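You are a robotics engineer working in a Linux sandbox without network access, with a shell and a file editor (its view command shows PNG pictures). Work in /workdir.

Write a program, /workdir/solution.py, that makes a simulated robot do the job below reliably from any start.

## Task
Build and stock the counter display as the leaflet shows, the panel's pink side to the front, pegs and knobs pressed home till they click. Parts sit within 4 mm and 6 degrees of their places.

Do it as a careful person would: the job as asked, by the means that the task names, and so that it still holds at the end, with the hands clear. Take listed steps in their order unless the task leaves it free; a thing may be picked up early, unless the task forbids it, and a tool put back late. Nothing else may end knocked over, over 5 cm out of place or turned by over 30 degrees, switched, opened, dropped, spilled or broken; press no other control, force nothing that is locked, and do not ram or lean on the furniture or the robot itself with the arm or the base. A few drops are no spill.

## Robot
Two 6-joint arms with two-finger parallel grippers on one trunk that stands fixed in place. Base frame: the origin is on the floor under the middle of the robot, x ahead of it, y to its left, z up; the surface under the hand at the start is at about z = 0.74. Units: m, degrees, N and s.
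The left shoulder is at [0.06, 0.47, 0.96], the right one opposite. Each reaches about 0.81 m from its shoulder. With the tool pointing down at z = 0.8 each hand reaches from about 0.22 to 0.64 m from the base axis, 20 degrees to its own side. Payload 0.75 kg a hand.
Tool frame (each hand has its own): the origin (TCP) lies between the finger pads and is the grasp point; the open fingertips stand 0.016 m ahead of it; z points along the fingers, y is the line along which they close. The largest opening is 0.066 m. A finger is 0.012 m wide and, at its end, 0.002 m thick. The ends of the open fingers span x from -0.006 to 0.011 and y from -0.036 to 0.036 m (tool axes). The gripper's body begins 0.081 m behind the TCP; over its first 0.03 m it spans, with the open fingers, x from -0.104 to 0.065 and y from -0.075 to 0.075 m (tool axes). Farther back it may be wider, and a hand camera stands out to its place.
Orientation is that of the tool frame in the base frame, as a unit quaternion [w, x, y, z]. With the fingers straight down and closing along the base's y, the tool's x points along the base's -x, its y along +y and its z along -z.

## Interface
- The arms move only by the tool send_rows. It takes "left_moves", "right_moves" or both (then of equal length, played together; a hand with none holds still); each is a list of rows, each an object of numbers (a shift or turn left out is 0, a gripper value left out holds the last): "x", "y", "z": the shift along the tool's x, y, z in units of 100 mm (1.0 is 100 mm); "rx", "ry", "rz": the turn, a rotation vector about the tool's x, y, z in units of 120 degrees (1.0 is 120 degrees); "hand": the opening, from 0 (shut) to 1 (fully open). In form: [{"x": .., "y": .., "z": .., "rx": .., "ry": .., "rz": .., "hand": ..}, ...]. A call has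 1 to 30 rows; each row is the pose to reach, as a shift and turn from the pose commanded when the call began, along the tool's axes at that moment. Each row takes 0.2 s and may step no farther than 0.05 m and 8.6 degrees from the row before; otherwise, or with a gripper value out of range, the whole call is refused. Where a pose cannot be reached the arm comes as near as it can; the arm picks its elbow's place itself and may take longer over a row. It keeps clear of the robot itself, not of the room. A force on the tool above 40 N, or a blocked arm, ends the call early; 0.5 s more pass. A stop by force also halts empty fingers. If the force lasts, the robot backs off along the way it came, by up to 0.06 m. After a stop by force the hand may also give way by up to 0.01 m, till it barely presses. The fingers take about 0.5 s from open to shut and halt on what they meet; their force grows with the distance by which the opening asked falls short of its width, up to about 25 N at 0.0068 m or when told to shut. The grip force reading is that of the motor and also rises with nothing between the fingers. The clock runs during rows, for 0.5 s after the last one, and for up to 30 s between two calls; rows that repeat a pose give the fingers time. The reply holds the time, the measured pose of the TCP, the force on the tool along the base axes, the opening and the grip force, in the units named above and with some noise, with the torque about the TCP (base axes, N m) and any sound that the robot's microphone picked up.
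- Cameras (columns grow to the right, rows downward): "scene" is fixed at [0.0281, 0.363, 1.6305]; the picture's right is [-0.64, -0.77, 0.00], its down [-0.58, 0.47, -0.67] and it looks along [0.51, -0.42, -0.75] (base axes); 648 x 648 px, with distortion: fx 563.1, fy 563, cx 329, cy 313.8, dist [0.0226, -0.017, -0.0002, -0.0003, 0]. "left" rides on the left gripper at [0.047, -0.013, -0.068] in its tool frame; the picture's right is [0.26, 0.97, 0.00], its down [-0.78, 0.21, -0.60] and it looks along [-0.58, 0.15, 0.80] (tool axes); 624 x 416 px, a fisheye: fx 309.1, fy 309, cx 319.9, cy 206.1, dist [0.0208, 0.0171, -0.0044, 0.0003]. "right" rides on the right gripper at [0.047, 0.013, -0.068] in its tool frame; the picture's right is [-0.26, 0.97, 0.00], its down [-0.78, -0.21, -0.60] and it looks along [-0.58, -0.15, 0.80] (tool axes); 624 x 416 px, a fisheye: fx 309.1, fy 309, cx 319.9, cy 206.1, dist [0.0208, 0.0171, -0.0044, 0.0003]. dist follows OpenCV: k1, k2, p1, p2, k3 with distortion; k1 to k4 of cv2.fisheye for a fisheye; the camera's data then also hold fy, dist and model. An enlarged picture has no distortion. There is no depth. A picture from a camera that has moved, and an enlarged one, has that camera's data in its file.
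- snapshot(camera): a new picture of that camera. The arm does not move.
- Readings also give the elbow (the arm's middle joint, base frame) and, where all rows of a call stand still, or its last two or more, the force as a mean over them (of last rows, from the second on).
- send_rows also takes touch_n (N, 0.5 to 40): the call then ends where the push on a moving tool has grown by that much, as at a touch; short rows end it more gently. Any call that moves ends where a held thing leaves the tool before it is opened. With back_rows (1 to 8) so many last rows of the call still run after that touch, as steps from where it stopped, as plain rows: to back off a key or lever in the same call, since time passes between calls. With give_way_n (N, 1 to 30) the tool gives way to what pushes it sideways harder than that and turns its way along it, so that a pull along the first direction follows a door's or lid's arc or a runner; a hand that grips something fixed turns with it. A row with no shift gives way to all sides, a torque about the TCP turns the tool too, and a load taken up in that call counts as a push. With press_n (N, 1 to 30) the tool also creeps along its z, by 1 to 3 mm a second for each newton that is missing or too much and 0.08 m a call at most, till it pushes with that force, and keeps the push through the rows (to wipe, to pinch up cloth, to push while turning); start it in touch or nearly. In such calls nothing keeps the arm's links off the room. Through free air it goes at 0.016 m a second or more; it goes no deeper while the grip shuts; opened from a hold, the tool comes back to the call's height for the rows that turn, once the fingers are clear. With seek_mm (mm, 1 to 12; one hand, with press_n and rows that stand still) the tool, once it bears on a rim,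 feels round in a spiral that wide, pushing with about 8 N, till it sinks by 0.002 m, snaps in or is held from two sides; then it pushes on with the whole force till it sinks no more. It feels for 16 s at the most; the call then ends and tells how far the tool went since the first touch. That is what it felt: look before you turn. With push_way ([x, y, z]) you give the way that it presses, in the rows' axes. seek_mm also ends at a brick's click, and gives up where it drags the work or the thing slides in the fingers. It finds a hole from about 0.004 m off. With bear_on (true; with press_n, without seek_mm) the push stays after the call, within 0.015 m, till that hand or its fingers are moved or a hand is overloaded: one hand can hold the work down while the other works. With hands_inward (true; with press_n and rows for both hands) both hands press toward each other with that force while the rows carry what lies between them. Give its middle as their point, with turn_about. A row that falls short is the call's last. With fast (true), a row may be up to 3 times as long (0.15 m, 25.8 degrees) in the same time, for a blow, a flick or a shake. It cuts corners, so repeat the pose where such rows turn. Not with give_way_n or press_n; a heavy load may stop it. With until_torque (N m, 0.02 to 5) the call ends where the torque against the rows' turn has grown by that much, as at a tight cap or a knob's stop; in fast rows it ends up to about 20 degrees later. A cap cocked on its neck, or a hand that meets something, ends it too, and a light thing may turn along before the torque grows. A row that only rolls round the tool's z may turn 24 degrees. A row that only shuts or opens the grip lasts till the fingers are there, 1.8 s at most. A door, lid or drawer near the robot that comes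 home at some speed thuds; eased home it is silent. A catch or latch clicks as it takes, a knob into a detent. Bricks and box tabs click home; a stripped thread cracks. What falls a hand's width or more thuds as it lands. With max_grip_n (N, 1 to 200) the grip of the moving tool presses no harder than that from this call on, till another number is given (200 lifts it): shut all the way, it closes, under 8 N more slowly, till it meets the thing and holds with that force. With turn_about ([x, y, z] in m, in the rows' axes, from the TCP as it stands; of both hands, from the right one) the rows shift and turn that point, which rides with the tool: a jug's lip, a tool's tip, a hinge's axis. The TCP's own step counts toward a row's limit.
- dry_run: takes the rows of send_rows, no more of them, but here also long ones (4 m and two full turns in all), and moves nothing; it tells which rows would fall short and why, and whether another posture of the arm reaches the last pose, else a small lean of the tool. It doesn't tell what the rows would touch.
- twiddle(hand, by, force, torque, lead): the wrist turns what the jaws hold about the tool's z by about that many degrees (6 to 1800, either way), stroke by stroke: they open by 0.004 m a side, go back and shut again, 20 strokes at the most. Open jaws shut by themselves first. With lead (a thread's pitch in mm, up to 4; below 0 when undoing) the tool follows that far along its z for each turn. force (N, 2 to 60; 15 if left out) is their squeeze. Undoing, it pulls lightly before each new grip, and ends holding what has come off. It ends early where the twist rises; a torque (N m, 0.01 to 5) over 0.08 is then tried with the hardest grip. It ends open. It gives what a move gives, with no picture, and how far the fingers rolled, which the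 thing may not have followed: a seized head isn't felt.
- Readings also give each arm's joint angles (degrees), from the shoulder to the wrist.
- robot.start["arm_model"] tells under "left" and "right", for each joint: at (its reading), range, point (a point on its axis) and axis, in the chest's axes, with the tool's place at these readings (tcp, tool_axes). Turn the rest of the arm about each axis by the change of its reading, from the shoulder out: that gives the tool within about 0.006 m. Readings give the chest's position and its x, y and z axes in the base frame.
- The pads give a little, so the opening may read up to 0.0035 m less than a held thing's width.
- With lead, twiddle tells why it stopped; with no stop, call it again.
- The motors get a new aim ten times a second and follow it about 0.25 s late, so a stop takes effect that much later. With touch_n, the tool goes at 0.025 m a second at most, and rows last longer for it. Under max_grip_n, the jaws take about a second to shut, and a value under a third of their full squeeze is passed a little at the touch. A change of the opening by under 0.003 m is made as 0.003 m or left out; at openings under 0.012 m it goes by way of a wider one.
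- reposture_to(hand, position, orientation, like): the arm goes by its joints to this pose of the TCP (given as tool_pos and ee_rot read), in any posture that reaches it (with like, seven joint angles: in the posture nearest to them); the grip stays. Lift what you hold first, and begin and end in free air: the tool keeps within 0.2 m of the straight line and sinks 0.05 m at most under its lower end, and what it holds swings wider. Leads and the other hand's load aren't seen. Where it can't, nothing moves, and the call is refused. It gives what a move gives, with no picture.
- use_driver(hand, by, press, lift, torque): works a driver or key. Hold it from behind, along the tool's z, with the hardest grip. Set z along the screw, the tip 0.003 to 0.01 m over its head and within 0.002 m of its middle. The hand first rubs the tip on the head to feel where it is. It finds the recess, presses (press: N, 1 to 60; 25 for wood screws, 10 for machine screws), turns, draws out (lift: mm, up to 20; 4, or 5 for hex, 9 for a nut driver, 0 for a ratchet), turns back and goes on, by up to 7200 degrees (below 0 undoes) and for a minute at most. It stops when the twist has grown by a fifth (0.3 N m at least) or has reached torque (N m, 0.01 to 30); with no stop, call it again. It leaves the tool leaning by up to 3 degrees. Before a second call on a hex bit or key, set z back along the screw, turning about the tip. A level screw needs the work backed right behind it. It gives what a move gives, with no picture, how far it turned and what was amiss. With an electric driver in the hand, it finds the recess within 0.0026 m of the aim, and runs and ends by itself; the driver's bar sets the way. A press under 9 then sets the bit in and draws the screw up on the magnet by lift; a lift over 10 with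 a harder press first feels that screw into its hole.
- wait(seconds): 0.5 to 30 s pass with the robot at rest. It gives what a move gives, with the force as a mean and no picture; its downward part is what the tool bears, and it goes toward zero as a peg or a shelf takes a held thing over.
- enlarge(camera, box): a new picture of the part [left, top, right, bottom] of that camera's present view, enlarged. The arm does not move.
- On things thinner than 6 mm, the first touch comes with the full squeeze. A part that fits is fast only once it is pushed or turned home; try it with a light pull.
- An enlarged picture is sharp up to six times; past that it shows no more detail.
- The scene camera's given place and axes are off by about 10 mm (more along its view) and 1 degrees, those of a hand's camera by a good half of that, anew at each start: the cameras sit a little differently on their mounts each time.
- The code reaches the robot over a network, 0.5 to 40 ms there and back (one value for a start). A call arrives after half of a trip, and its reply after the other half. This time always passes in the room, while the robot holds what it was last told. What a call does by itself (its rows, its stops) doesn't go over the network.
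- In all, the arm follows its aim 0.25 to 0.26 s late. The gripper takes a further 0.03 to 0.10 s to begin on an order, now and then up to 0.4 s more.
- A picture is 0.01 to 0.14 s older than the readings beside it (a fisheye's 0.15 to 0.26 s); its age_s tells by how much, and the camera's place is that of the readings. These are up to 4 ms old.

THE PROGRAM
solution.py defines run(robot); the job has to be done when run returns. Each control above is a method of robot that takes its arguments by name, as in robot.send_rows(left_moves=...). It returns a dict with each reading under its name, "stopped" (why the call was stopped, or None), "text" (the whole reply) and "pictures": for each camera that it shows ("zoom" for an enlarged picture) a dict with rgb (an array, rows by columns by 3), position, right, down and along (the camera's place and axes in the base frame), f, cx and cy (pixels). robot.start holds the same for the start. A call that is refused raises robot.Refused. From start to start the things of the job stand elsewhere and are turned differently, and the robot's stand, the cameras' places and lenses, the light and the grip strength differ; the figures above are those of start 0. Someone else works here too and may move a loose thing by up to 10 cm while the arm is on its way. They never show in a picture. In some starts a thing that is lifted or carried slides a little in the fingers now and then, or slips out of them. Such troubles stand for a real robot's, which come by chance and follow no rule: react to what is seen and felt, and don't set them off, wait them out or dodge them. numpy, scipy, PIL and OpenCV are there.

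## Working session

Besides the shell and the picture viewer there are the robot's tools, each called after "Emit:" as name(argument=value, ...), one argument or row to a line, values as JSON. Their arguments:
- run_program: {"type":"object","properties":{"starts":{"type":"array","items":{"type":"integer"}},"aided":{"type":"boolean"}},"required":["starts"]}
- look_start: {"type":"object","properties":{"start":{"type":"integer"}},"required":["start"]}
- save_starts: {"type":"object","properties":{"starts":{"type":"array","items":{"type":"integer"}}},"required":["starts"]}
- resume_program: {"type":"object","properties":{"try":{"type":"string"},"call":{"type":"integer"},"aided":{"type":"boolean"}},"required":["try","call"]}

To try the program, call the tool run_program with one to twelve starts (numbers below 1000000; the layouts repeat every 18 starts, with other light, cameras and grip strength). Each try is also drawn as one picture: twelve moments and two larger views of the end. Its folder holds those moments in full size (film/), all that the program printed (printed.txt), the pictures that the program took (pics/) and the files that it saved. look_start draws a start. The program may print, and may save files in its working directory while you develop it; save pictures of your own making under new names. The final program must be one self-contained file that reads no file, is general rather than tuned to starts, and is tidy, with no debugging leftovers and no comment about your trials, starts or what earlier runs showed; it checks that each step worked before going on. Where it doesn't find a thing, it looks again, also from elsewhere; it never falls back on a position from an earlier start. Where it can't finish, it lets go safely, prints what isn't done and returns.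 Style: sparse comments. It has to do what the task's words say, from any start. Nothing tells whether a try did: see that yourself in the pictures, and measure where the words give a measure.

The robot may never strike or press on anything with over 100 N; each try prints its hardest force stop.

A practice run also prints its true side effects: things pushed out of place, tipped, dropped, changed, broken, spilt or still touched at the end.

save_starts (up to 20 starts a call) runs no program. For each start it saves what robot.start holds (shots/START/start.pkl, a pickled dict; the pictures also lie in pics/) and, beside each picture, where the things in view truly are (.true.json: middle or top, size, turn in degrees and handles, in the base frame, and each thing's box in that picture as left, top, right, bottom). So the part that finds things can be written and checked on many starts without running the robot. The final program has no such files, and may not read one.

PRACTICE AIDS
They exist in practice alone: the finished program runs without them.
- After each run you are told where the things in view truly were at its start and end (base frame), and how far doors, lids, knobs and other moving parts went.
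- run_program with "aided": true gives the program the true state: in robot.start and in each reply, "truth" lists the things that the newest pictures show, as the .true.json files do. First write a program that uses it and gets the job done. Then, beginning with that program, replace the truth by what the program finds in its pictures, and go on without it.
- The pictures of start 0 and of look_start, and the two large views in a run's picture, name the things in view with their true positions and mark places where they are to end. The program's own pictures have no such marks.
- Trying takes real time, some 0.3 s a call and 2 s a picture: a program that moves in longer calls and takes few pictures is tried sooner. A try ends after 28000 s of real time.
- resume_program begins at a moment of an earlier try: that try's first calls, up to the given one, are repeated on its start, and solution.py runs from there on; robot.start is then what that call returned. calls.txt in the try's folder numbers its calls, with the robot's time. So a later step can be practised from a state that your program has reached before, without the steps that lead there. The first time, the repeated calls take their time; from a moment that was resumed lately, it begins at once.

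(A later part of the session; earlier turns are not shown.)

```bash
cd /workdir; cat src/03_vision.py src/07_looking.py
```

```text
# ---------------------------------------------------------------- pictures

TABLE_COLOUR = np.array([0.795, 1.0, 0.835])
COLOURS = {  # hue and its half width, then the ranges of saturation and brightness
    "pink": (338, 15, 0.22, 0.85, 0.15, 9), "red": (357, 9, 0.55, 9, 0.15, 9),
    "orange": (21, 11, 0.62, 9, 0.35, 9), "wood": (34, 17, 0.27, 0.70, 0.10, 9),
    "yellow": (50, 11, 0.62, 9, 0.20, 9), "green": (108, 20, 0.42, 9, 0.25, 9),
    "blue": (208, 17, 0.45, 9, 0.15, 9), "purple": (268, 22, 0.38, 9, 0.12, 9),
    "table": (135, 40, 0.10, 0.40, 0.12, 9), "white": (0, 999, -9, 0.13, 0.42, 9),
    "steel": (0, 999, -9, 0.13, 0.22, 9), "black": (0, 999, -9, 0.16, -9, 9), "finger": (0, 999, -9, 9, -9, 0.26)}


def likeness(hsv, colour):
    hue, width, s0, s1, v0, v1 = COLOURS[colour]
    h, s, v = hsv[..., 0], hsv[..., 1], hsv[..., 2]
    margins = ((width - abs((h - hue + 180) % 360 - 180)) / 8, (s - s0) / 0.08, (s1 - s) / 0.08,
               (v - v0) / 0.1, (v1 - v) / 0.1)
    return np.clip(0.5 + np.min(margins, axis=0), 0, 1)


def camera_pose(picture):
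    u, _, v = np.linalg.svd(np.column_stack([picture["right"], picture["down"], picture["along"]]))
    return pose(picture["position"], u @ v)


class View:
    """One picture with its lens; points and rays are in the camera's own axes."""

    def __init__(self, picture, gain=1.0):
        self.rgb = np.minimum(picture["rgb"] * (gain / 255), np.min(gain)).astype(np.float32)
        self.height, self.width = self.rgb.shape[:2]
        self.focal = np.array([picture["f"], picture.get("fy", picture["f"])])
        self.middle = np.array([picture["cx"], picture["cy"]])
        self.fisheye = picture.get("model") == "fisheye"
        self.dist = np.asarray(picture.get("dist", np.zeros(4)), float)
        self.hsv = cv2.cvtColor(cv2.GaussianBlur(self.rgb, (0, 0), 0.8), cv2.COLOR_RGB2HSV)
        self.colour = self.likeness = None

    def reduced(self, factor):
        """The same view with pixels that are larger by the factor."""
        if factor < 1.2:
            return self
        small = copy.copy(self)
        small.rgb = cv2.resize(self.rgb, None, fx=1 / factor, fy=1 / factor, interpolation=cv2.INTER_AREA)
        small.height, small.width = small.rgb.shape[:2]
        small.focal, small.middle = self.focal / factor, (self.middle + 0.5) / factor - 0.5
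        small.hsv, small.colour = cv2.cvtColor(small.rgb, cv2.COLOR_RGB2HSV), None
        return small

    def _bend(self, radius):
        k = self.dist
        if self.fisheye:
            t2 = radius ** 2
            return radius * (1 + t2 * (k[0] + t2 * (k[1] + t2 * (k[2] + t2 * k[3]))))
        r2 = np.minimum(radius ** 2, 2.5)
        return radius * (1 + r2 * (k[0] + r2 * k[1]))

    def project(self, points):
        side = np.maximum(norm(points[..., :2]), 1e-12)
        depth = points[..., 2]
        radius = np.minimum(np.arctan2(side, depth), 1.6) if self.fisheye else side / np.maximum(depth, 1e-4)
        return points[..., :2] * (self._bend(radius) / side)[..., None] * self.focal + self.middle

    def rays(self, pixels):
        flat = (np.asarray(pixels, float) - self.middle) / self.focal
        bent = np.maximum(norm(flat), 1e-12)
        radius = bent
        for _ in range(5):
            radius = radius * bent / self._bend(radius)
        angle = radius if self.fisheye else np.arctan(radius)
        return np.concatenate([flat * (np.sin(angle) / bent)[..., None], np.cos(angle)[..., None]], -1)

    def shows(self, pixels, border=3):
        inside = ((pixels >= border) & (pixels <= [self.width - 1 - border, self.height - 1 - border])).all(-1)
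        return inside & (norm(pixels - self.middle) < 1.08 * self.focal[0]) if self.fisheye else inside

    def like(self, colour):
        if colour != self.colour:
            self.colour, self.likeness = colour, likeness(self.hsv, colour).astype(np.float32)
        return self.likeness

    def layers(self, colour, shiny, levels, window):
        """Likeness, its slope and the colour slope's tensor in a window, at blurs that double with the level."""
        image = np.dstack([self.like(colour)[window], np.sqrt(self.rgb[window])])
        for _ in range(levels + 1):
            blurred = cv2.GaussianBlur(image, (0, 0), 1.0)
            if shiny:
                blurred[..., 1:] = 2 * (blurred - cv2.GaussianBlur(image, (0, 0), 2.0))[..., 1:]
            gx, gy = (cv2.Sobel(blurred, cv2.CV_32F, *order) * 0.375 for order in ((1, 0), (0, 1)))
            tensor = [np.einsum("ijk,ijk->ij", a[..., 1:], b[..., 1:]) for a, b in ((gx, gx), (gx, gy), (gy, gy))]
            yield np.dstack([cv2.dilate(blurred[..., 0], np.ones((3, 3))), gx[..., 0], gy[..., 0]] + tensor)
            image = cv2.pyrDown(image)

    def sample(self, image, pixels):
        pixels = pixels.astype(np.float32)
        return cv2.remap(image, pixels[..., 0], pixels[..., 1], cv2.INTER_LINEAR, borderMode=cv2.BORDER_REPLICATE)


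class Sight:
    """The edges of a shape that a view should show, if the shape lies at `place` before the camera."""

    def __init__(self, view, shape, place, hidden, most=420):
        self.view, self.shape = view, shape
        eye = inv(place)[:3, 3]
        marks, groups = shape.outline(eye)
        to_eye = unit(eye - marks[:, 0])
        facing = (marks[:, 2:] * to_eye[:, None]).sum(-1) > 0
        pixels = view.project(apply(place, marks[:, 0]))
        keep = np.flatnonzero(facing.any(1) & view.shows(pixels) & (norm(np.cross(marks[:, 1], to_eye)) > 0.15))
        step = 3.0
        while True:
            cells = np.column_stack([groups[keep], pixels[keep] // step])
            keep = keep[np.unique(cells, axis=0, return_index=True)[1]]
            if len(keep) <= 1.5 * most:
                break
            step *= 1.5
        lifted = marks[keep, 0] + 4e-4 * unit(marks[keep, 2] + marks[keep, 3])
        covered = hidden(apply(place, lifted))
        for solid in shape.solids:
            covered |= solid.blocks(lifted, eye)
        keep = keep[~covered]
        self.marks, self.groups, self.border = marks[keep], groups[keep], ~facing[keep].all(1)
        self.index = keep
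        self.move(place)

    def move(self, place):
        """Pixels, outward normals and how the pixels follow a twist of the shape."""
        point, tangent, first, second = self.marks.transpose(1, 0, 2)
        self.pixels = self.view.project(apply(place, point))
        slope = np.stack([self.view.project(apply(place, point + 1e-5 * e)) - self.pixels for e in np.eye(3)], -1) / 1e-5
        self.along = unit((slope @ tangent[..., None])[..., 0])
        self.normals = self.along[:, ::-1] * [1, -1]
        outward = (slope @ (first + second)[..., None])[..., 0]
        self.normals *= np.where((outward * self.normals).sum(1) < 0, -1, 1)[:, None]
        self.follow = np.concatenate([slope, np.cross(point[:, None], slope)], -1)
        self.across = (self.normals[:, None] @ self.follow)[:, 0]

    def search(self, spread, by_colour):
        """The twist, of those that `spread` allows, that best lays the edges on the picture."""
        values, vectors = np.linalg.eigh(spread)
        root = vectors * np.sqrt(np.maximum(values, 1e-14))
        some = RNG.permutation(len(self.pixels))[:170]
        follow, across = self.follow[some] @ root, self.across[some] @ root
        nx, ny = self.normals[some].T
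        weights = np.array([0 * nx, -nx * self.border[some], -ny * self.border[some]], np.float32).T
        squares = np.array([nx * nx, 2 * nx * ny, ny * ny], np.float32).T
        scatter = 1.3 * np.sqrt((across ** 2).sum(1).mean())
        if scatter < 1.5:
            return np.zeros(6)
        guesses = np.vstack([np.zeros(6), 1.3 * RNG.normal(size=(1400, 6))])
        level = int(np.clip(np.log2(max(scatter, 1) / 2.2), 0, 5))
        low = np.maximum(self.pixels.min(0) - 4 * scatter - 8, 0).astype(int)
        high = (self.pixels.max(0) + 4 * scatter + 8).astype(int)
        shiny = self.shape.shiny
        pyramid = list(self.view.layers(self.shape.colour, shiny, level, np.s_[low[1]:high[1], low[0]:high[0]]))
        for level in [level] + [k for k in range(level, -1, -1) for _ in range(2)]:
            layers = pyramid[level]
            moved = (guesses @ follow.reshape(-1, 6).T).reshape(len(guesses), -1, 2)
            at = np.rint((self.pixels[some] - low + moved) / 2 ** level).astype(int)
            got = layers[np.clip(at[..., 1], 0, layers.shape[0] - 1), np.clip(at[..., 0], 0, layers.shape[1] - 1)]
            sharp = np.maximum((got[..., 3:] * squares).sum(-1), 0)
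            sharp *= sharp / (got[..., 3] + got[..., 5] + 1e-6)
            score = by_colour * (level > 1 or not shiny) * np.clip((got[..., :3] * weights).sum(-1), -0.3, 0.8) \
                + (0.3 + 0.7 * got[..., 0]) * np.sqrt(sharp) / (np.sqrt(sharp) + 0.07)
            best = guesses[np.argsort(0.003 * (guesses ** 2).sum(1) - score.mean(1))[:24]]
            blur = np.linalg.inv(np.eye(6) * 3 + across.T @ across / len(some) * 6 / (1.1 * 2 ** level) ** 2)
            noise = RNG.multivariate_normal(np.zeros(6), blur + 0.15 * np.cov(best.T), 600, method="eigh")
            guesses = np.vstack([best, best[RNG.integers(0, 24, 600)] + noise])
        return root @ best[0]

    def measure(self, reach):
        """For each mark, how far the nearest clear edge lies along its normal, and how clear it is."""
        steps = np.arange(-reach - 1.5, reach + 1.6, 0.5)
        line = self.pixels[:, None] + steps[:, None] * self.normals[:, None]
        colour = np.mean([self.view.sample(self.view.rgb, line + k * self.along[:, None]) for k in (-1.5, 0, 1.5)], 0)
        change = colour[:, 4:] - colour[:, :-4]
        abrupt = 2 * (unit(change) * (change - cv2.GaussianBlur(change, (0, 1), 4.0))).sum(-1).clip(0)
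        contrast = (abrupt if self.shape.shiny else norm(change)) / (0.25 + colour.mean((1, 2)))[:, None]
        peak = (contrast[:, 1:-1] >= contrast[:, :-2]) & (contrast[:, 1:-1] > contrast[:, 2:])
        steps = steps[3:-3]
        pick = np.argmax(peak * np.sqrt(contrast[:, 1:-1]) * np.exp(-0.5 * (steps / reach) ** 2), axis=1)
        rows = np.arange(len(pick))
        a, b, c = (contrast[rows, pick + k] for k in range(3))
        found = steps[pick] + 0.25 * np.clip((c - a) / (2 * b - a - c + 1e-9), -1, 1)
        sides = self.pixels[:, None] + (found[:, None] + [-4, -2, 2])[..., None] * self.normals[:, None]
        own = self.view.sample(self.view.like(self.shape.colour), sides)
        own = np.maximum(own[:, :2].max(1), own[:, 2] * ~self.border).clip(0.7 * self.shape.shiny)
        return found, peak[rows, pick] * np.clip((b - 0.035) / 0.09, 0, 1) * (0.25 + 0.75 * own)


def match(view, shape, place, spread, hidden):
    """Fits a shape to a view. Gives the evidence on its twist (matrix, vector), the share of its
    edges that the picture bears out, and their number."""
    sight, best = Sight(view, shape, place, hidden), None
    for by_colour in (0.7, 0.0) * (1 + shape.shiny) if len(sight.pixels) >= 12 else ():
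        found = polish(view, shape, place, spread, hidden, sight.search(spread, by_colour))
        if found and (not best or found[2] > best[2] + 0.05 * (not shape.shiny)):
            best = found
        if not best or not 0.3 < best[2] < 0.75 + 0.1 * shape.shiny:
            break
    return best


def polish(view, shape, place, spread, hidden, twist):
    sight = Sight(view, shape, place @ nudge(twist), hidden)
    if len(sight.pixels) < 12:
        return None
    _, group, counts = np.unique(sight.groups, return_inverse=True, return_counts=True)
    variance = (0.35 ** 2 + (0.1 * MM * norm(sight.across[:, :3])) ** 2) * (1 + counts[group] / 4)
    halo = 0.0  # bright things look a little larger
    for reach, scale in ((4, 2.0), (3, 1.2), (2, 0.8), (2, 0.6)):
        found, clear = sight.measure(reach)
        rows = np.column_stack([sight.across, sight.border])
        wanted = found + sight.across @ twist
        for _ in range(3):
            miss = wanted - rows @ np.r_[twist, halo]
            weight = clear / (1 + (miss / scale) ** 2) ** 1.5 / variance
            h, g = rows.T @ (rows * weight[:, None]), rows.T @ (weight * wanted)
            h[6, 6] += 1 / 0.3 ** 2
            info, pull = h[:6, :6] - np.outer(h[6, :6], h[6, :6]) / h[6, 6], g[:6] - h[6, :6] * g[6] / h[6, 6]
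            twist = spread @ np.linalg.solve(np.eye(6) + info @ spread, pull)
            halo = (g[6] - h[6, :6] @ twist) / h[6, 6]
        sight.move(place @ nudge(twist))
    good = np.minimum(2 * clear, 1) * (abs(miss) < 1.2)
    sight.good = good
    return info, pull, good.mean(), good.sum(), twist, sight


# ---------------------------------------------------------------- looking

FLOOR = variances(0.12, 0.08)
CELL = 0.004
MAP_X, MAP_Y = np.arange(0.16, 0.86, CELL), np.arange(-0.62, 0.56, CELL)


class Shot:
    """A view, with its camera and the arms as they stood."""

    def __init__(self, view, camera, arms):
        self.view, self.camera = view, camera
        self.stance = [(arm.joints, arm.width) for arm in arms]


def shadowed(points, eyes, centres, radii):
    """Whether any of the spheres lies between each point and its eye."""
    eyes = np.broadcast_to(eyes, points.shape)
    way, length = unit(points - eyes), norm(points - eyes)[:, None]
    reach = way @ centres.T - (way * eyes).sum(1)[:, None]
    along = np.clip(reach, 0, length)
    return (cdist(eyes, centres, "sqeuclidean") - 2 * along * reach + along ** 2 < radii ** 2).any(1)


class Watcher(Mover):
    """Takes pictures and lets the belief learn from them."""

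    def __init__(self, robot):
        super().__init__(robot)
        pictures = robot.start["pictures"]
        self.scene = Body(self.belief, "scene")
        self.scene.put(camera_pose(pictures["scene"]), variances(np.array([8, 8, 16]), 0.8))
        self.lenses = {name: View(picture) for name, picture in pictures.items()}
        self.gains = {name: 1.0 for name in pictures}

    def owner(self, camera):
        return next((arm for arm in self.arms if arm.camera is camera), None)

    def picture(self, camera, target=None, radius=None):
        """A new picture, enlarged round a point of the room if one is given."""
        lens, zoom = self.lenses[camera.name], None
        if target is not None:
            seen = apply(inv(camera.pose), target)
            half = max(lens.width / 12, lens.focal[0] * radius / norm(seen))
            if half < 0.42 * lens.height:
                middle = np.clip(lens.project(seen), half, [lens.width - half, lens.height - half])
                zoom = [int(v) for v in (*(middle - half), *(middle + half))]
        reply = self.robot.enlarge(camera=camera.name, box=zoom) if zoom else self.robot.snapshot(camera=camera.name)
        picture = next(iter(reply["pictures"].values()))
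        arm = self.owner(camera)
        if arm:
            arm.joints = arm.refine(arm.joints, camera_pose(picture) @ inv(arm.mount))
        return picture

    def shoot(self, camera, target=None, radius=None):
        return Shot(View(self.picture(camera, target, radius), self.gains[camera.name]), camera, self.arms)

    def balance(self, camera, pictures):
        """Sets a camera's colour gains so that the table has its usual colour."""
        colours = []
        for picture in pictures:
            view = View(picture)
            pixels = view.project(apply(inv(camera_pose(picture)), grid(MAP_X[20:130:2], MAP_Y[40:250:2], [TABLE])))
            column, row = pixels[view.shows(pixels)].astype(int).T
            seen = view.rgb[row, column]
            colours.append(seen[(seen[:, 1] > 1.04 * seen[:, 0]) & (seen[:, 1] > 0.27) & (seen[:, 1] < 0.93)])
        colours = np.concatenate(colours)
        if len(colours) > 50:
            tint = TABLE_COLOUR / np.median(colours / colours[:, 1:2], 0)
            self.gains[camera.name] = tint * 0.55 / np.median(colours[:, 1])

    def recall(self, stance):
        for arm, (joints, width) in zip(self.arms, stance):
            before, arm.joints, arm.width = arm.joints, joints, width
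            arm.wander(before)

    def blinds(self, camera):
        """The robot's spheres that can stand before a camera."""
        spheres = []
        for arm in self.arms:
            centres, radii = arm.beads(arm.joints)
            part = slice(13, 13 + 2 * len(FINGER)) if arm.camera is camera else slice(None)
            spheres.append(np.column_stack([centres, radii + 0.0008])[part])
        return np.vstack(spheres)

    def covered(self, points, eyes, spheres, skip=()):
        hidden = shadowed(points, eyes, spheres[:, :3], spheres[:, 3]) | (points[:, 2] < TABLE - 0.002)
        for shape, place in self.obstacles(skip):
            back = inv(place)
            for solid in shape.solids:
                hidden |= solid.blocks(apply(back, points), apply(back, eyes))
        return hidden

    def study(self, shot, body, least=0.5):
        """Fits a body to a shot; learns from it if the picture bears out enough of the body's edges.
        Returns that share and the number of those edge points, or None if the body is out of sight."""
        camera = shot.camera.pose
        rows, spheres = body.slope_from(shot.camera), self.blinds(shot.camera)
        distance = max(0.05, body.shape.distance(apply(inv(body.pose), camera[None, :3, 3]))[0])
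        view = shot.view.reduced(body.shape.roughness * shot.view.focal[0] / distance)
        blur = 0.5 * distance / view.focal[0] / MM
        floor = FLOOR + variances(blur, blur * MM / body.shape.radius() / DEG)
        found = match(view, body.shape, inv(camera) @ body.pose, rows @ self.belief.cov @ rows.T + floor,
                      lambda points: self.covered(apply(camera, points), camera[:3, 3], spheres, [body]))
        if found is None:
            return None
        if found[2] >= least:
            self.belief.learn(rows, found[0], found[1], floor)
        return found[2], found[3]

    def look(self, camera, bodies, target=None, radius=None):
        shot = self.shoot(camera, target, radius)
        return [self.study(shot, body) for body in bodies if body.known]

    def calibrate(self, arm, shot):
        """Finds where a hand's camera sits, from its view of the fingers."""
        arm.tool.shape = fingers_shape(arm.width)
        rows = arm.tool.slope_from(arm.camera)
        found = match(shot.view, arm.tool.shape, inv(arm.camera.local), rows @ self.belief.cov @ rows.T + FLOOR,
                      lambda points: np.zeros(len(points), bool))
        if found and found[2] > 0.75:
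            self.belief.learn(rows, found[0], found[1], FLOOR / 4)
            return True
        return False

    def vantage(self, arm, points, rate, near=0.13, far=0.28, skip=(), ahead=()):
        """Joints from which an arm's camera sees the points; rate scores the directions towards it.
        They keep clear of the other arm, also at the joints that lie ahead of that."""
        points = np.reshape(points, (-1, 3))
        count = 6000
        ways, reach = unit(RNG.normal(size=(count, 3)) + 0.4 * Z), RNG.uniform(near, far, count)
        eyes = points.mean(0) + ways * reach[:, None]
        gaze = frame(arm.camera.local[:3, 3], (-0.36, 0.12 * arm.sign, 0.92), Y)
        q, slack = arm.solve(frame(eyes, -ways, RNG.normal(size=(count, 3))) @ inv(gaze))
        score = rate(ways) - 2.0 * reach - 0.5 * norm((q - arm.joints) * EFFORT)
        order = np.argsort(-score)
        order = order[(slack[order] > 0.08) & np.isfinite(score[order])]
        other = self.other(arm)
        now, spheres, best = other.joints, np.column_stack(other.beads(other.joints)), (-np.inf, None)
        for some in np.array_split(order, np.arange(250, len(order), 250)) if len(order) else ():
            if score[some[0]] + 1 < best[0]:
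                break
            ends = (points + 0.004 * ways[some, None]).reshape(-1, 3)
            unseen = self.covered(ends, np.repeat(eyes[some], len(points), 0), spheres, skip).reshape(-1, len(points))
            room = np.inf
            for other.joints in (*ahead, now):
                room = np.minimum(room, self.clearance(arm, q[some], None, arm.load_beads()))
            rated = np.where(room > MARGIN, score[some] - 3 * unseen.mean(1) + 20 * room, -np.inf)
            best = max(best, (rated.max(), q[some[rated.argmax()]]), key=lambda choice: choice[0])
        if best[1] is None:
            raise Trouble(f"the {arm.side} hand finds no place to look from")
        return best[1]

    # ------------------------------------------------------------ searching

    def chart(self, shots, colour, *heights):
        """How well the shots agree that each place of the table has a colour at all the given heights."""
        total, count = np.zeros((2, len(heights), len(MAP_X), len(MAP_Y)), np.float32)
        for k, height in enumerate(heights):
            for shot in shots:
                view = shot.view
                pixels = view.project(apply(inv(shot.place), grid(MAP_X, MAP_Y, [height]))).reshape(len(MAP_X), -1, 2)
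                weight = view.shows(pixels) * view.sample(shot.clear, pixels)
                total[k] += weight * np.log(0.1 + 0.9 * view.sample(view.like(colour), pixels))
                count[k] += weight
        agreed = (np.exp(total / np.maximum(count, 1e-6)) - 0.1) / 0.9
        return (np.clip(agreed, 0, 1) * np.clip(count - 0.5, 0, 1)).prod(0) ** (1 / len(heights))

    def frame_shots(self, shots):
        """Notes for each shot where its camera was, and where the robot did not hide the room."""
        now = Shot(None, None, self.arms).stance
        for shot in shots:
            self.recall(shot.stance)
            shot.place, shot.clear = shot.camera.pose, np.ones(shot.view.rgb.shape[:2], np.float32)
            spheres = self.blinds(shot.camera)
            centres = apply(inv(shot.place), spheres[:, :3])
            rims = centres[:, None] + (1.15 * spheres[:, 3] + 0.002)[:, None, None] * \
                np.array([ring_of(unit(centre), 10) for centre in centres])
            for rim in shot.view.project(rims[(rims[..., 2] > 0.002).all(1)]):
                cv2.fillConvexPoly(shot.clear, np.clip(rim, -9999, 9999).astype(np.int32), 0)
        self.recall(now)


def spots(chart, length, width=None, rim=8.0, most=1, row=(0,)):
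    """The best places (score, x, y, yaw) on a chart for a rectangle, for several of them side by side
    in a row, or for a disc if it has no width."""
    half = int((length / 2 + max(row) + 2 * rim) * MM / CELL)
    points = grid(*[np.arange(-half, half + 1)] * 2) * CELL / MM
    yaws = np.arange(0, 180, min(15.0, 450 / (length / 2 + max(row)))) * DEG if width else np.zeros(1)
    scores = []
    for yaw in yaws:
        turned = points @ spin(2, yaw)[:2, :2]
        outside = np.min([(abs(turned - [0, side]) - [length / 2, width / 2]).max(1) for side in row], 0) \
            if width else norm(points) - length / 2
        inner, outer = np.clip(0.5 - outside / 4, 0, 1), (outside > rim / 2) & (outside < 1.5 * rim)
        kernel = (inner / inner.sum() - outer / outer.sum()).reshape(2 * half + 1, -1).astype(np.float32)
        scores.append(cv2.filter2D(chart, -1, kernel, borderType=cv2.BORDER_CONSTANT))
    best, turned = np.max(scores, 0), yaws[np.argmax(scores, 0)]
    found = []
    for _ in range(most):
        i, j = np.unravel_index(best.argmax(), best.shape)
        found.append((best[i, j], MAP_X[i], MAP_Y[j], turned[i, j]))
        cv2.circle(best, (int(j), int(i)), int(max(20, 0.6 * (width or length)) * MM / CELL), -1, -1)
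    return found
```

```bash
cd /workdir; cat src/08_finding.py src/09_handling.py
```

```text
# ---------------------------------------------------------------- finding the parts

SURVEY = np.array([[10, 23, 61, -2, 102, -70], [52, 20, 54, -26, 103, -56], [35, 26, 55, 25, 103, 20],
                   [37, 35, 34, 24, 100, 64], [42, 25, 55, 4, 76, 121]]) * DEG
CARD_ORDER = ("red", "yellow", "blue", "purple")  # left to right, as on the leaflet
TUB_ORDER = ("black", "orange", "green")


def standing(x, y, z, yaw):
    return pose((x, y, z), spin(2, yaw))


def facing(x, y, yaw):
    """Of yaw and its opposite, the one that turns a thing's front to the robot."""
    return yaw + np.pi * (heading(yaw + np.pi / 2) @ (x, y, 0) < 0)


def level(shift, yaw, lean=0.1, height=0.2):
    """The covariance of a thing that stands on a known surface."""
    return variances(np.array([shift, shift, height]), np.array([lean, lean, yaw]))


class Finder(Watcher):
    """Finds the parts on the table."""

    def __init__(self, robot):
        super().__init__(robot)

        def part(name, shape):
            self.things.append(Body(self.belief, name, shape))
            return self.things[-1]

        self.base, self.panel, self.header = (part(name, shape()) for name, shape in (
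            ("base", base_shape), ("panel", panel_shape), ("header", header_shape)))
        self.posts = [part("post", post_shape()) for _ in range(2)]
        self.pegs = [part("peg", peg_shape()) for _ in range(4)]
        self.cards = [part(colour + " card", card_shape(colour)) for colour in CARD_ORDER]
        self.knobs = [part("knob", knob_shape()) for _ in range(2)]
        self.tubs = [part(colour + " tub", tub_shape(colour)) for colour in TUB_ORDER]
        self.rest_noted = False

    def review(self, body, shots, least=0.5):
        """Fits a body to earlier shots. Returns how many edge points bear it out, and what share they are."""
        now, good, total = Shot(None, None, self.arms).stance, 0.0, 1e-6
        for shot in shots:
            self.recall(shot.stance)
            found = self.study(shot, body, least)
            if found:
                good, total = good + found[1] * (found[0] >= least), total + found[1] / max(found[0], 0.05)
        self.recall(now)
        return good, good / total

    def identify(self, bodies, guesses, cov, shots, least=0.5):
        """Keeps the guess at the bodies' poses that the shots bear out best, if any is good enough."""
        before = self.belief.save()
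        best = (0.0, before)
        for guess in guesses:
            for body, place in zip(bodies, guess):
                body.put(place, cov)
            ahead = sorted(shots, key=lambda shot: -apply(inv(shot.place), guess[0][:3, 3])[2] /
                           norm(shot.place[:3, 3] - guess[0][:3, 3]) ** 1.5)
            good, share = np.mean([self.review(body, ahead, least) for body in bodies], 0)
            if good * share > best[0] and share > 0.7 * least:
                best = (good * share, self.belief.save())
            self.belief.restore(before)
        self.belief.restore(best[1])
        return best[0] > 0

    def vacant(self, height, margin=0.004):
        """The places of a chart that nothing known takes up."""
        points = grid(MAP_X, MAP_Y, [height])[:, None]
        return (self.gaps(points, 0.0) > margin).reshape(len(MAP_X), -1)

    def fix(self, name, shape, place, beside):
        """Notes a fixture, whose place is as well known as that of a part beside it."""
        body = next((body for body in self.fixtures if body.name == name), None)
        if not body:
            body = Body(self.belief, name, shape)
            self.fixtures.append(body)
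        body.put(standing(*place[:2, 3], TABLE, bearing(place[:3, 0])), np.zeros((6, 6)), beside)
        body.attach(None)

    def find_base(self, shots):
        height = TABLE + BASE_HEIGHT * MM
        for _, x, y, yaw in spots(self.chart(shots, "white", height), 330, 150, 20, 3):
            if self.identify([self.base], [[standing(x, y, height, yaw + half)] for half in (0, np.pi)],
                             level(20, 5), shots, 0.65):
                return

    def find_sheets(self, shots):
        _, x, y, yaw = spots(self.chart(shots, "pink", 0.80, 0.865), 273, 30, 16)[0]
        guess, rack = standing(x, y, 0.876, facing(x, y, yaw)), rack_shape(146, 39, 18)
        self.fix("sheet rack", rack, guess @ pose(-0.015 * Y), None)
        if self.identify([self.panel], [[guess]], level(10, 2, 3.0, 1.5), shots):
            foot = self.panel.pose @ pose(-PANEL_HEIGHT * MM * Z)
            self.fix("sheet rack", rack, foot @ pose(-0.026 * Y), self.panel)
            beside = standing(*apply(foot, -0.053 * Y)[:2], 0.794, bearing(foot[:3, 0]))
            if self.identify([self.header], [[beside]], level(5, 1, 2.0, 1.5), shots, 0.4):
                self.fix("sheet rack", rack, self.header.pose @ pose(0.026 * Y), self.header)

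    def find_posts(self, shots):
        ends = np.array(spots(self.chart(shots, "wood", 0.84, 0.89, 0.94), 22, most=2))[:, 1:3]
        yaw = bearing(ends[1] - ends[0]) + np.pi / 2
        guesses = [[standing(x, y, 0.955, yaw + half) @ pose(-4 * MM * X) for x, y in ends] for half in (0, np.pi)]
        if self.identify(self.posts, guesses, level(4, 4, 0.7, 1.0), shots):
            self.fix("post rack", rack_shape(56, 21, 30), standing(*ends.mean(0), 0, yaw + np.pi / 2), self.posts[0])

    def find_cards(self, shots):
        found = np.array([spots(self.chart(shots, card.shape.colour, 0.775, 0.815), 48, 8)[0] for card in self.cards])
        middle, square = found[:, 1:3].mean(0), cv2.minAreaRect(found[:, 1:3].astype(np.float32))[2] * DEG
        yaw = max((square, square + np.pi / 2), key=lambda yaw: np.cos(2 * (found[:, 3] - yaw)).sum())
        yaw = facing(*middle, yaw)
        if self.identify(self.cards, [[standing(x, y, 0.8105, yaw) for _, x, y, _ in found]], level(2, 2, 1.5, 1.0), shots):
            self.fix("card rack", rack_shape(76, 46, 13), standing(*middle, 0, yaw), self.cards[0])

    def find_pegs(self, shots):
        chart = self.chart(shots, "steel", 0.761) * self.vacant(0.765, 0.01)
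        row = np.array([-69, -23, 23, 69])
        _, x, y, yaw = spots(chart, 52, 10, row=row)[0]
        places = (x, y, 0.7605) + row[:, None] * MM * heading(yaw + np.pi / 2)
        guesses = [[frame(place, heading(yaw + half), Z) @ pose(0.023 * Z) for place in places] for half in (0, np.pi)]
        if self.identify(self.pegs, guesses, variances(np.array([2.5, 0.7, 3]), np.array([1.5, 3, 0])), shots):
            self.fix("peg rack", rack_shape(84, 13, 12), standing(x, y, 0, yaw + np.pi / 2), self.pegs[0])

    def find_rest(self, shots):
        """Notes the low rack that may be empty, and the leaflet."""
        self.rest_noted = True
        score, x, y, yaw = spots(self.chart(shots, "wood", 0.748) * self.vacant(0.747, 0.006), 88, 32)[0]
        if score > 0.35:
            self.fix("knob rack", rack_shape(45, 16, 8), standing(x, y, 0, yaw), self.base)
        paper = cv2.blur(self.chart(shots, "white", 0.745) * self.vacant(0.765, 0.02), (3, 3)) > 0.45
        outlines = cv2.findContours(paper.astype(np.uint8), cv2.RETR_EXTERNAL, cv2.CHAIN_APPROX_SIMPLE)[0]
        if outlines:
            hull = cv2.approxPolyDP(cv2.convexHull(max(outlines, key=cv2.contourArea)), 2, True)[:, 0]
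            hull = np.column_stack([MAP_X[hull[:, 1]], MAP_Y[hull[:, 0]]])
            a, b = max(zip(hull, np.roll(hull, 1, 0)),
                       key=lambda ends: np.ptp(ends, 0)[1] * (np.mean(ends, 0)[0] < hull[:, 0].max() - 0.02))
            half = norm(b - a) / 2 / MM + 10
            board = [(u, v, z) for u in (-half, half + 80) for v, z in ((0, 0), (80, 300), (200, 0))]
            middle = (a + b) / 2
            self.fix("leaflet", Shape("white").block(board, False),
                     standing(*middle, 0, facing(*middle, bearing(b - a))), self.base)

    def find_knob(self, knob, shots):
        chart = self.chart(shots, "pink", 0.755) * self.vacant(0.76)
        for score, x, y, _ in spots(chart, 26, most=3):
            if score > 0.2 and self.identify([knob], [[pose((x, y, 0.754))]], variances(3, 0), shots):
                return

    def find_tub(self, tub, shots):
        chart = self.chart(shots, tub.shape.colour, 0.782) * self.vacant(0.77)
        for score, x, y, _ in spots(chart, 42, most=4):
            if score > 0.08 and self.identify([tub], [[pose((x, y, 0.782))]], level(3, 0, 0.3, 0.5), shots):
                return

    def find_all(self, shots):
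        searches = [([self.base], self.find_base), ([self.panel, self.header], self.find_sheets),
                    (self.posts, self.find_posts), (self.cards, self.find_cards), (self.pegs, self.find_pegs)]
        for bodies, find in searches:
            if not all(body.known for body in bodies):
                self.frame_shots(shots)
                find(shots)
        if len(self.fixtures) == 4 and not self.rest_noted:
            self.find_rest(shots)
        for bodies, find in ((self.tubs, self.find_tub), (self.knobs, self.find_knob)):
            for body in bodies:
                if not body.known:
                    find(body, shots)

    def survey(self):
        """Looks over the whole table with both hands, and again from other places for what is missing."""
        shots = []
        for attempt in range(3):
            pictures = []
            for arm in self.arms:
                self.park(self.other(arm))
                for joints in SURVEY:
                    joints = (joints + attempt * RNG.uniform(-1, 1, 6) * [0.12, 0, 0, 0.15, 0, 0.3]) * arm.mirror
                    raised = joints - np.arange(attempt, 12)[:, None] * (0, 0.05, 0, 0, 0, 0)
                    self.travel(arm, raised[np.argmax(self.clearance(arm, raised, OPENING) > MARGIN)], hand=OPENING)
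                    pictures.append((arm, self.picture(arm.camera), Shot(None, arm.camera, self.arms)))
                self.balance(arm.camera, [picture for owner, picture, _ in pictures if owner is arm])
            self.park(self.right)
            for arm, picture, shot in pictures:
                shot.view, arm.width = View(picture, self.gains[arm.side]), shot.stance[arm is self.right][1]
                self.calibrate(arm, shot)
                shots.append(shot)
            self.find_all(shots)
            if all(body.known for body in self.things):
                return
        raise Trouble("not found: " + ", ".join(body.name for body in self.things if not body.known))

    def search(self, body):
        """Looks for a part round the place where it was last, then over the whole table."""
        last, body.known, body.parent = np.r_[body.position[:2], TABLE + 0.02], False, None
        arm = self.left if (last[1] > -0.05 or self.right.load) and not self.left.load else self.right
        self.park(self.other(arm))
        shots = []
        for side in unit(heading(bearing(arm.shoulder - last) + np.array([0, 1.4, -1.4, 2.6])) + 1.5 * Z):
            self.travel(arm, self.vantage(arm, last, lambda ways: 6 * ways @ side, 0.2, 0.32), hand=OPENING)
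            shots.append(self.shoot(arm.camera))
            if len(shots) > 2:
                self.frame_shots(shots)
                self.find_all(shots)
            if body.known:
                return
        self.survey()

# ---------------------------------------------------------------- handling

TIP = np.array([0.0037, 0, 0.016])  # the middle between the fingertips, in the tool frame
STAND_OFF = 0.045


def pinches(points, closings, ways):
    """Tool poses with the fingertips at the points, closing along the given lines and pointing the given ways."""
    poses = frame(points, ways, closings)
    return np.concatenate([poses, poses @ turn(np.pi * Z)]) @ pose(-TIP)


def leaning(azimuths, tilts):
    return heading(azimuths) * np.sin(tilts)[:, None] - Z * np.cos(tilts)[:, None]


def backed(poses, distance):
    return poses @ pose(-distance * Z)


class Lost(Trouble):
    """A part is not where it was thought to be."""

    def __init__(self, body):
        super().__init__(f"the {body.name} is not where it was")
        self.body = body


class Handler(Finder):
    """Takes parts up and sets them down."""

    def fitness(self, arm, stations, width, skip, bonus, most=150):
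        """Rates sets of tool poses by their reach and room; -inf where any pose of a set is no good."""
        q, slack = arm.solve(stations)
        smooth = (abs(np.diff(q, axis=1)).max((1, 2), initial=0) < 1.2)
        stretched = np.maximum(75 * DEG - q[..., 2].min(1), 0)
        comfort = 2 * np.minimum(slack.min(1), 0.3) - 2 * stretched ** 2 - 10 * np.maximum(stretched - 42 * DEG, 0)
        score = np.where((slack.min(1) > 0.02) & smooth, bonus + comfort, -np.inf)
        rated = np.full(len(score), -np.inf)
        order = np.argsort(-score)[:np.isfinite(score).sum()]
        for some in np.array_split(order, np.arange(most, len(order), most))[:8]:
            if len(some):
                room = self.clearance(arm, q[some].reshape(-1, 6), width, None, skip, True).reshape(len(some), -1).min(1)
                rated[some] = np.where(room > 0.0015, score[some] - 0.004 / np.clip(room, 1e-4, 0.02), -np.inf)
            if np.isfinite(rated).sum() > most / 3:
                break
        return rated

    def pick_stations(self, body, grasps, lift):
        tools = body.pose @ grasps
        return np.stack([backed(tools, STAND_OFF), backed(tools, STAND_OFF / 2), tools, shifted(tools, lift)], -3)

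    def place_stations(self, tools, hover):
        return np.stack([shifted(tools, hover), tools, backed(tools, STAND_OFF / 2), backed(tools, STAND_OFF)], -3)

    def choose(self, body, grasps, bonus, opening, lift, targets=None, hover=None, held=None):
        """The arm and grasp (with its number) that suit both where a part is and one of the poses it may be given."""
        best, held = (-np.inf, None, None, None), grasps if held is None else held
        for arm in (arm for arm in self.arms if not arm.load):
            score, hand = bonus, arm.hand_beads(opening)[::3]
            for poses, beads, room in ((held, arm.palm, 0.005), (backed(grasps, STAND_OFF), hand, 0.012)):
                gaps = body.shape.distance(apply(poses, beads[:, :3])) - beads[:, 3]
                score = np.where(gaps.min(1) > room, score, -np.inf)
            if targets is not None:
                stations = self.place_stations(targets[:, None] @ held, hover)
                q, slack = arm.solve(self.pick_stations(body, grasps, lift))
                swing = abs(arm.solve(stations[:, :, 0])[0] - q[:, -1])[..., 3:].sum(-1)
                score = self.fitness(arm, stations.reshape(-1, *stations.shape[2:]), opening, [body],
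                                     (np.where(slack.min(1) > 0.02, score, -np.inf) - 0.06 * swing).ravel(), 400)
                score = score.reshape(len(targets), -1).max(0)
            score = self.fitness(arm, self.pick_stations(body, grasps, lift), opening, [body], score)
            best = max(best, (score.max(), arm, grasps[score.argmax()], score.argmax()), key=lambda choice: choice[0])
        if best[1] is None:
            raise Trouble(f"no way to hold the {body.name}")
        print("GRASP", body.name, best[1].side, fmt(apply(best[2], TIP) / MM), "z", fmt(best[2][:3, 2], 2), "x", fmt(best[2][:3, 0], 2), round(best[0], 2))
        return best[1:]

    def make_way(self, arm, goal):
        """Parks the other arm if it stands near where this one is going."""
        other = self.other(arm)
        mine = arm.beads(np.linspace(arm.joints, arm.solve(goal)[0], 4)[1:])[0].reshape(-1, 3)
        if cdist(mine, other.beads(other.joints)[0]).min() < 0.14:
            self.park(other)

    def sight(self, camera, body, point=(0, 0, 0), radius=None, others=(), least=0.5):
        """Looks at a point of a body. Returns whether the body is there."""
        target = apply(body.pose, point)
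        shot = self.shoot(camera, None if radius is None else target, radius)
        found = self.study(shot, body, least)
        for other in others:
            self.study(shot, other, least)
        return found is not None and found[0] >= least

    def approach(self, arm, body, grasp, opening, doubt, radius=None, tolerance=1 * MM):
        """Brings the open fingers round a part, having looked at it from close by."""
        arm.opening = opening
        self.make_way(arm, body.pose @ grasp)
        self.travel(arm, backed(body.pose @ grasp, STAND_OFF), hand=opening)
        body.loosen(doubt)
        if not self.sight(arm.camera, body, apply(grasp, TIP), radius):
            raise Lost(body)
        self.line(arm, backed(body.pose @ grasp, 0.022))
        self.settle(arm, backed(body.pose @ grasp, 0.022), TIP, 1.5 * tolerance, 1.5 * DEG, 3, arm.tool.pose[:3, 2])
        if not self.sight(arm.camera, body, apply(grasp, TIP), radius):
            raise Lost(body)
        self.line(arm, body.pose @ grasp, 0.008)
        self.settle(arm, body.pose @ grasp, TIP, tolerance, 1.0 * DEG, 5)
        print("  > at", body.name, twist(offset(body.pose @ grasp @ pose(TIP), arm.tool.pose @ pose(TIP))), fmt(arm.joints / DEG, 0))

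    def clasp(self, arm, body, grasp, thickness, more=0.003, play=2.0):
        """Shuts the fingers on a part, which then rides with the tool."""
        self.send(arm, [arm.rest(arm.joints) + arm.give(arm.joints, -Z)], 0)
        if not thickness - 0.0042 < arm.width < thickness + more or arm.width < 0.0004:
            self.release(arm)
            raise Trouble(f"the fingers missed the {body.name}")
        body.attach(arm.tool)
        body.local = shifted(body.local, -apply(body.local @ grasp, TIP)[1] * Y)
        body.loosen(variances(np.array([0.5, 0.3, 0.5]) * play, play), arm.tool.pose @ pose(TIP))
        arm.load, arm.held_width = body, min(arm.width, thickness)

    def check_hold(self, arm):
        if arm.width < arm.held_width - 0.0035 or arm.width < 0.0003:
            part, arm.load = arm.load, None
            part.attach(None)
            raise Lost(part)

    def release(self, arm, doubt=variances(1.0, 1.0), opening=None):
        """Opens the fingers and draws them straight back."""
        body, arm.load = arm.load, None
        if body:
            body.attach(None)
            body.loosen(doubt)
        self.grip(arm, opening or arm.opening)
        self.line(arm, backed(arm.tool.pose, STAND_OFF))

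    def best_target(self, arm, targets, hover, bonus=0.0):
        """Of the poses that the load may be given, the one that suits the arm best."""
        stations = self.place_stations(targets @ inv(arm.load.local), hover)
        score = self.fitness(arm, stations, min(arm.opening, arm.width + 0.016), [arm.load], bonus)
        if np.isinf(score.max()):
            raise Trouble(f"no way to set the {arm.load.name} down")
        return targets[score.argmax()]

    def lift(self, arm, height):
        """Raises the load straight up, or leaves it where it is if it sticks."""
        start, name = arm.tool.pose, arm.load.name
        risen = self.line(arm, shifted(start, height * Z), 0.008)
        self.check_hold(arm)
        if not risen or (arm.tool.pose - start)[2, 3] < height - 0.014:
            self.line(arm, start, 0.006)
            self.release(arm)
            raise Trouble(f"the {name} did not come up")

    def set_down(self, arm, target):
        """Lowers the load to a pose on a surface and lets go."""
        goal = target @ inv(arm.load.local)
        self.make_way(arm, goal)
        self.travel(arm, shifted(goal, 0.04 * Z))
        self.line(arm, shifted(goal, 0.004 * Z))
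        self.line(arm, shifted(goal, -0.001 * Z), 0.003, -1.5 * Z)
        self.release(arm, level(1.5, 0, 0.3, 0.5) if arm.load in self.tubs else variances(2, 5))
```

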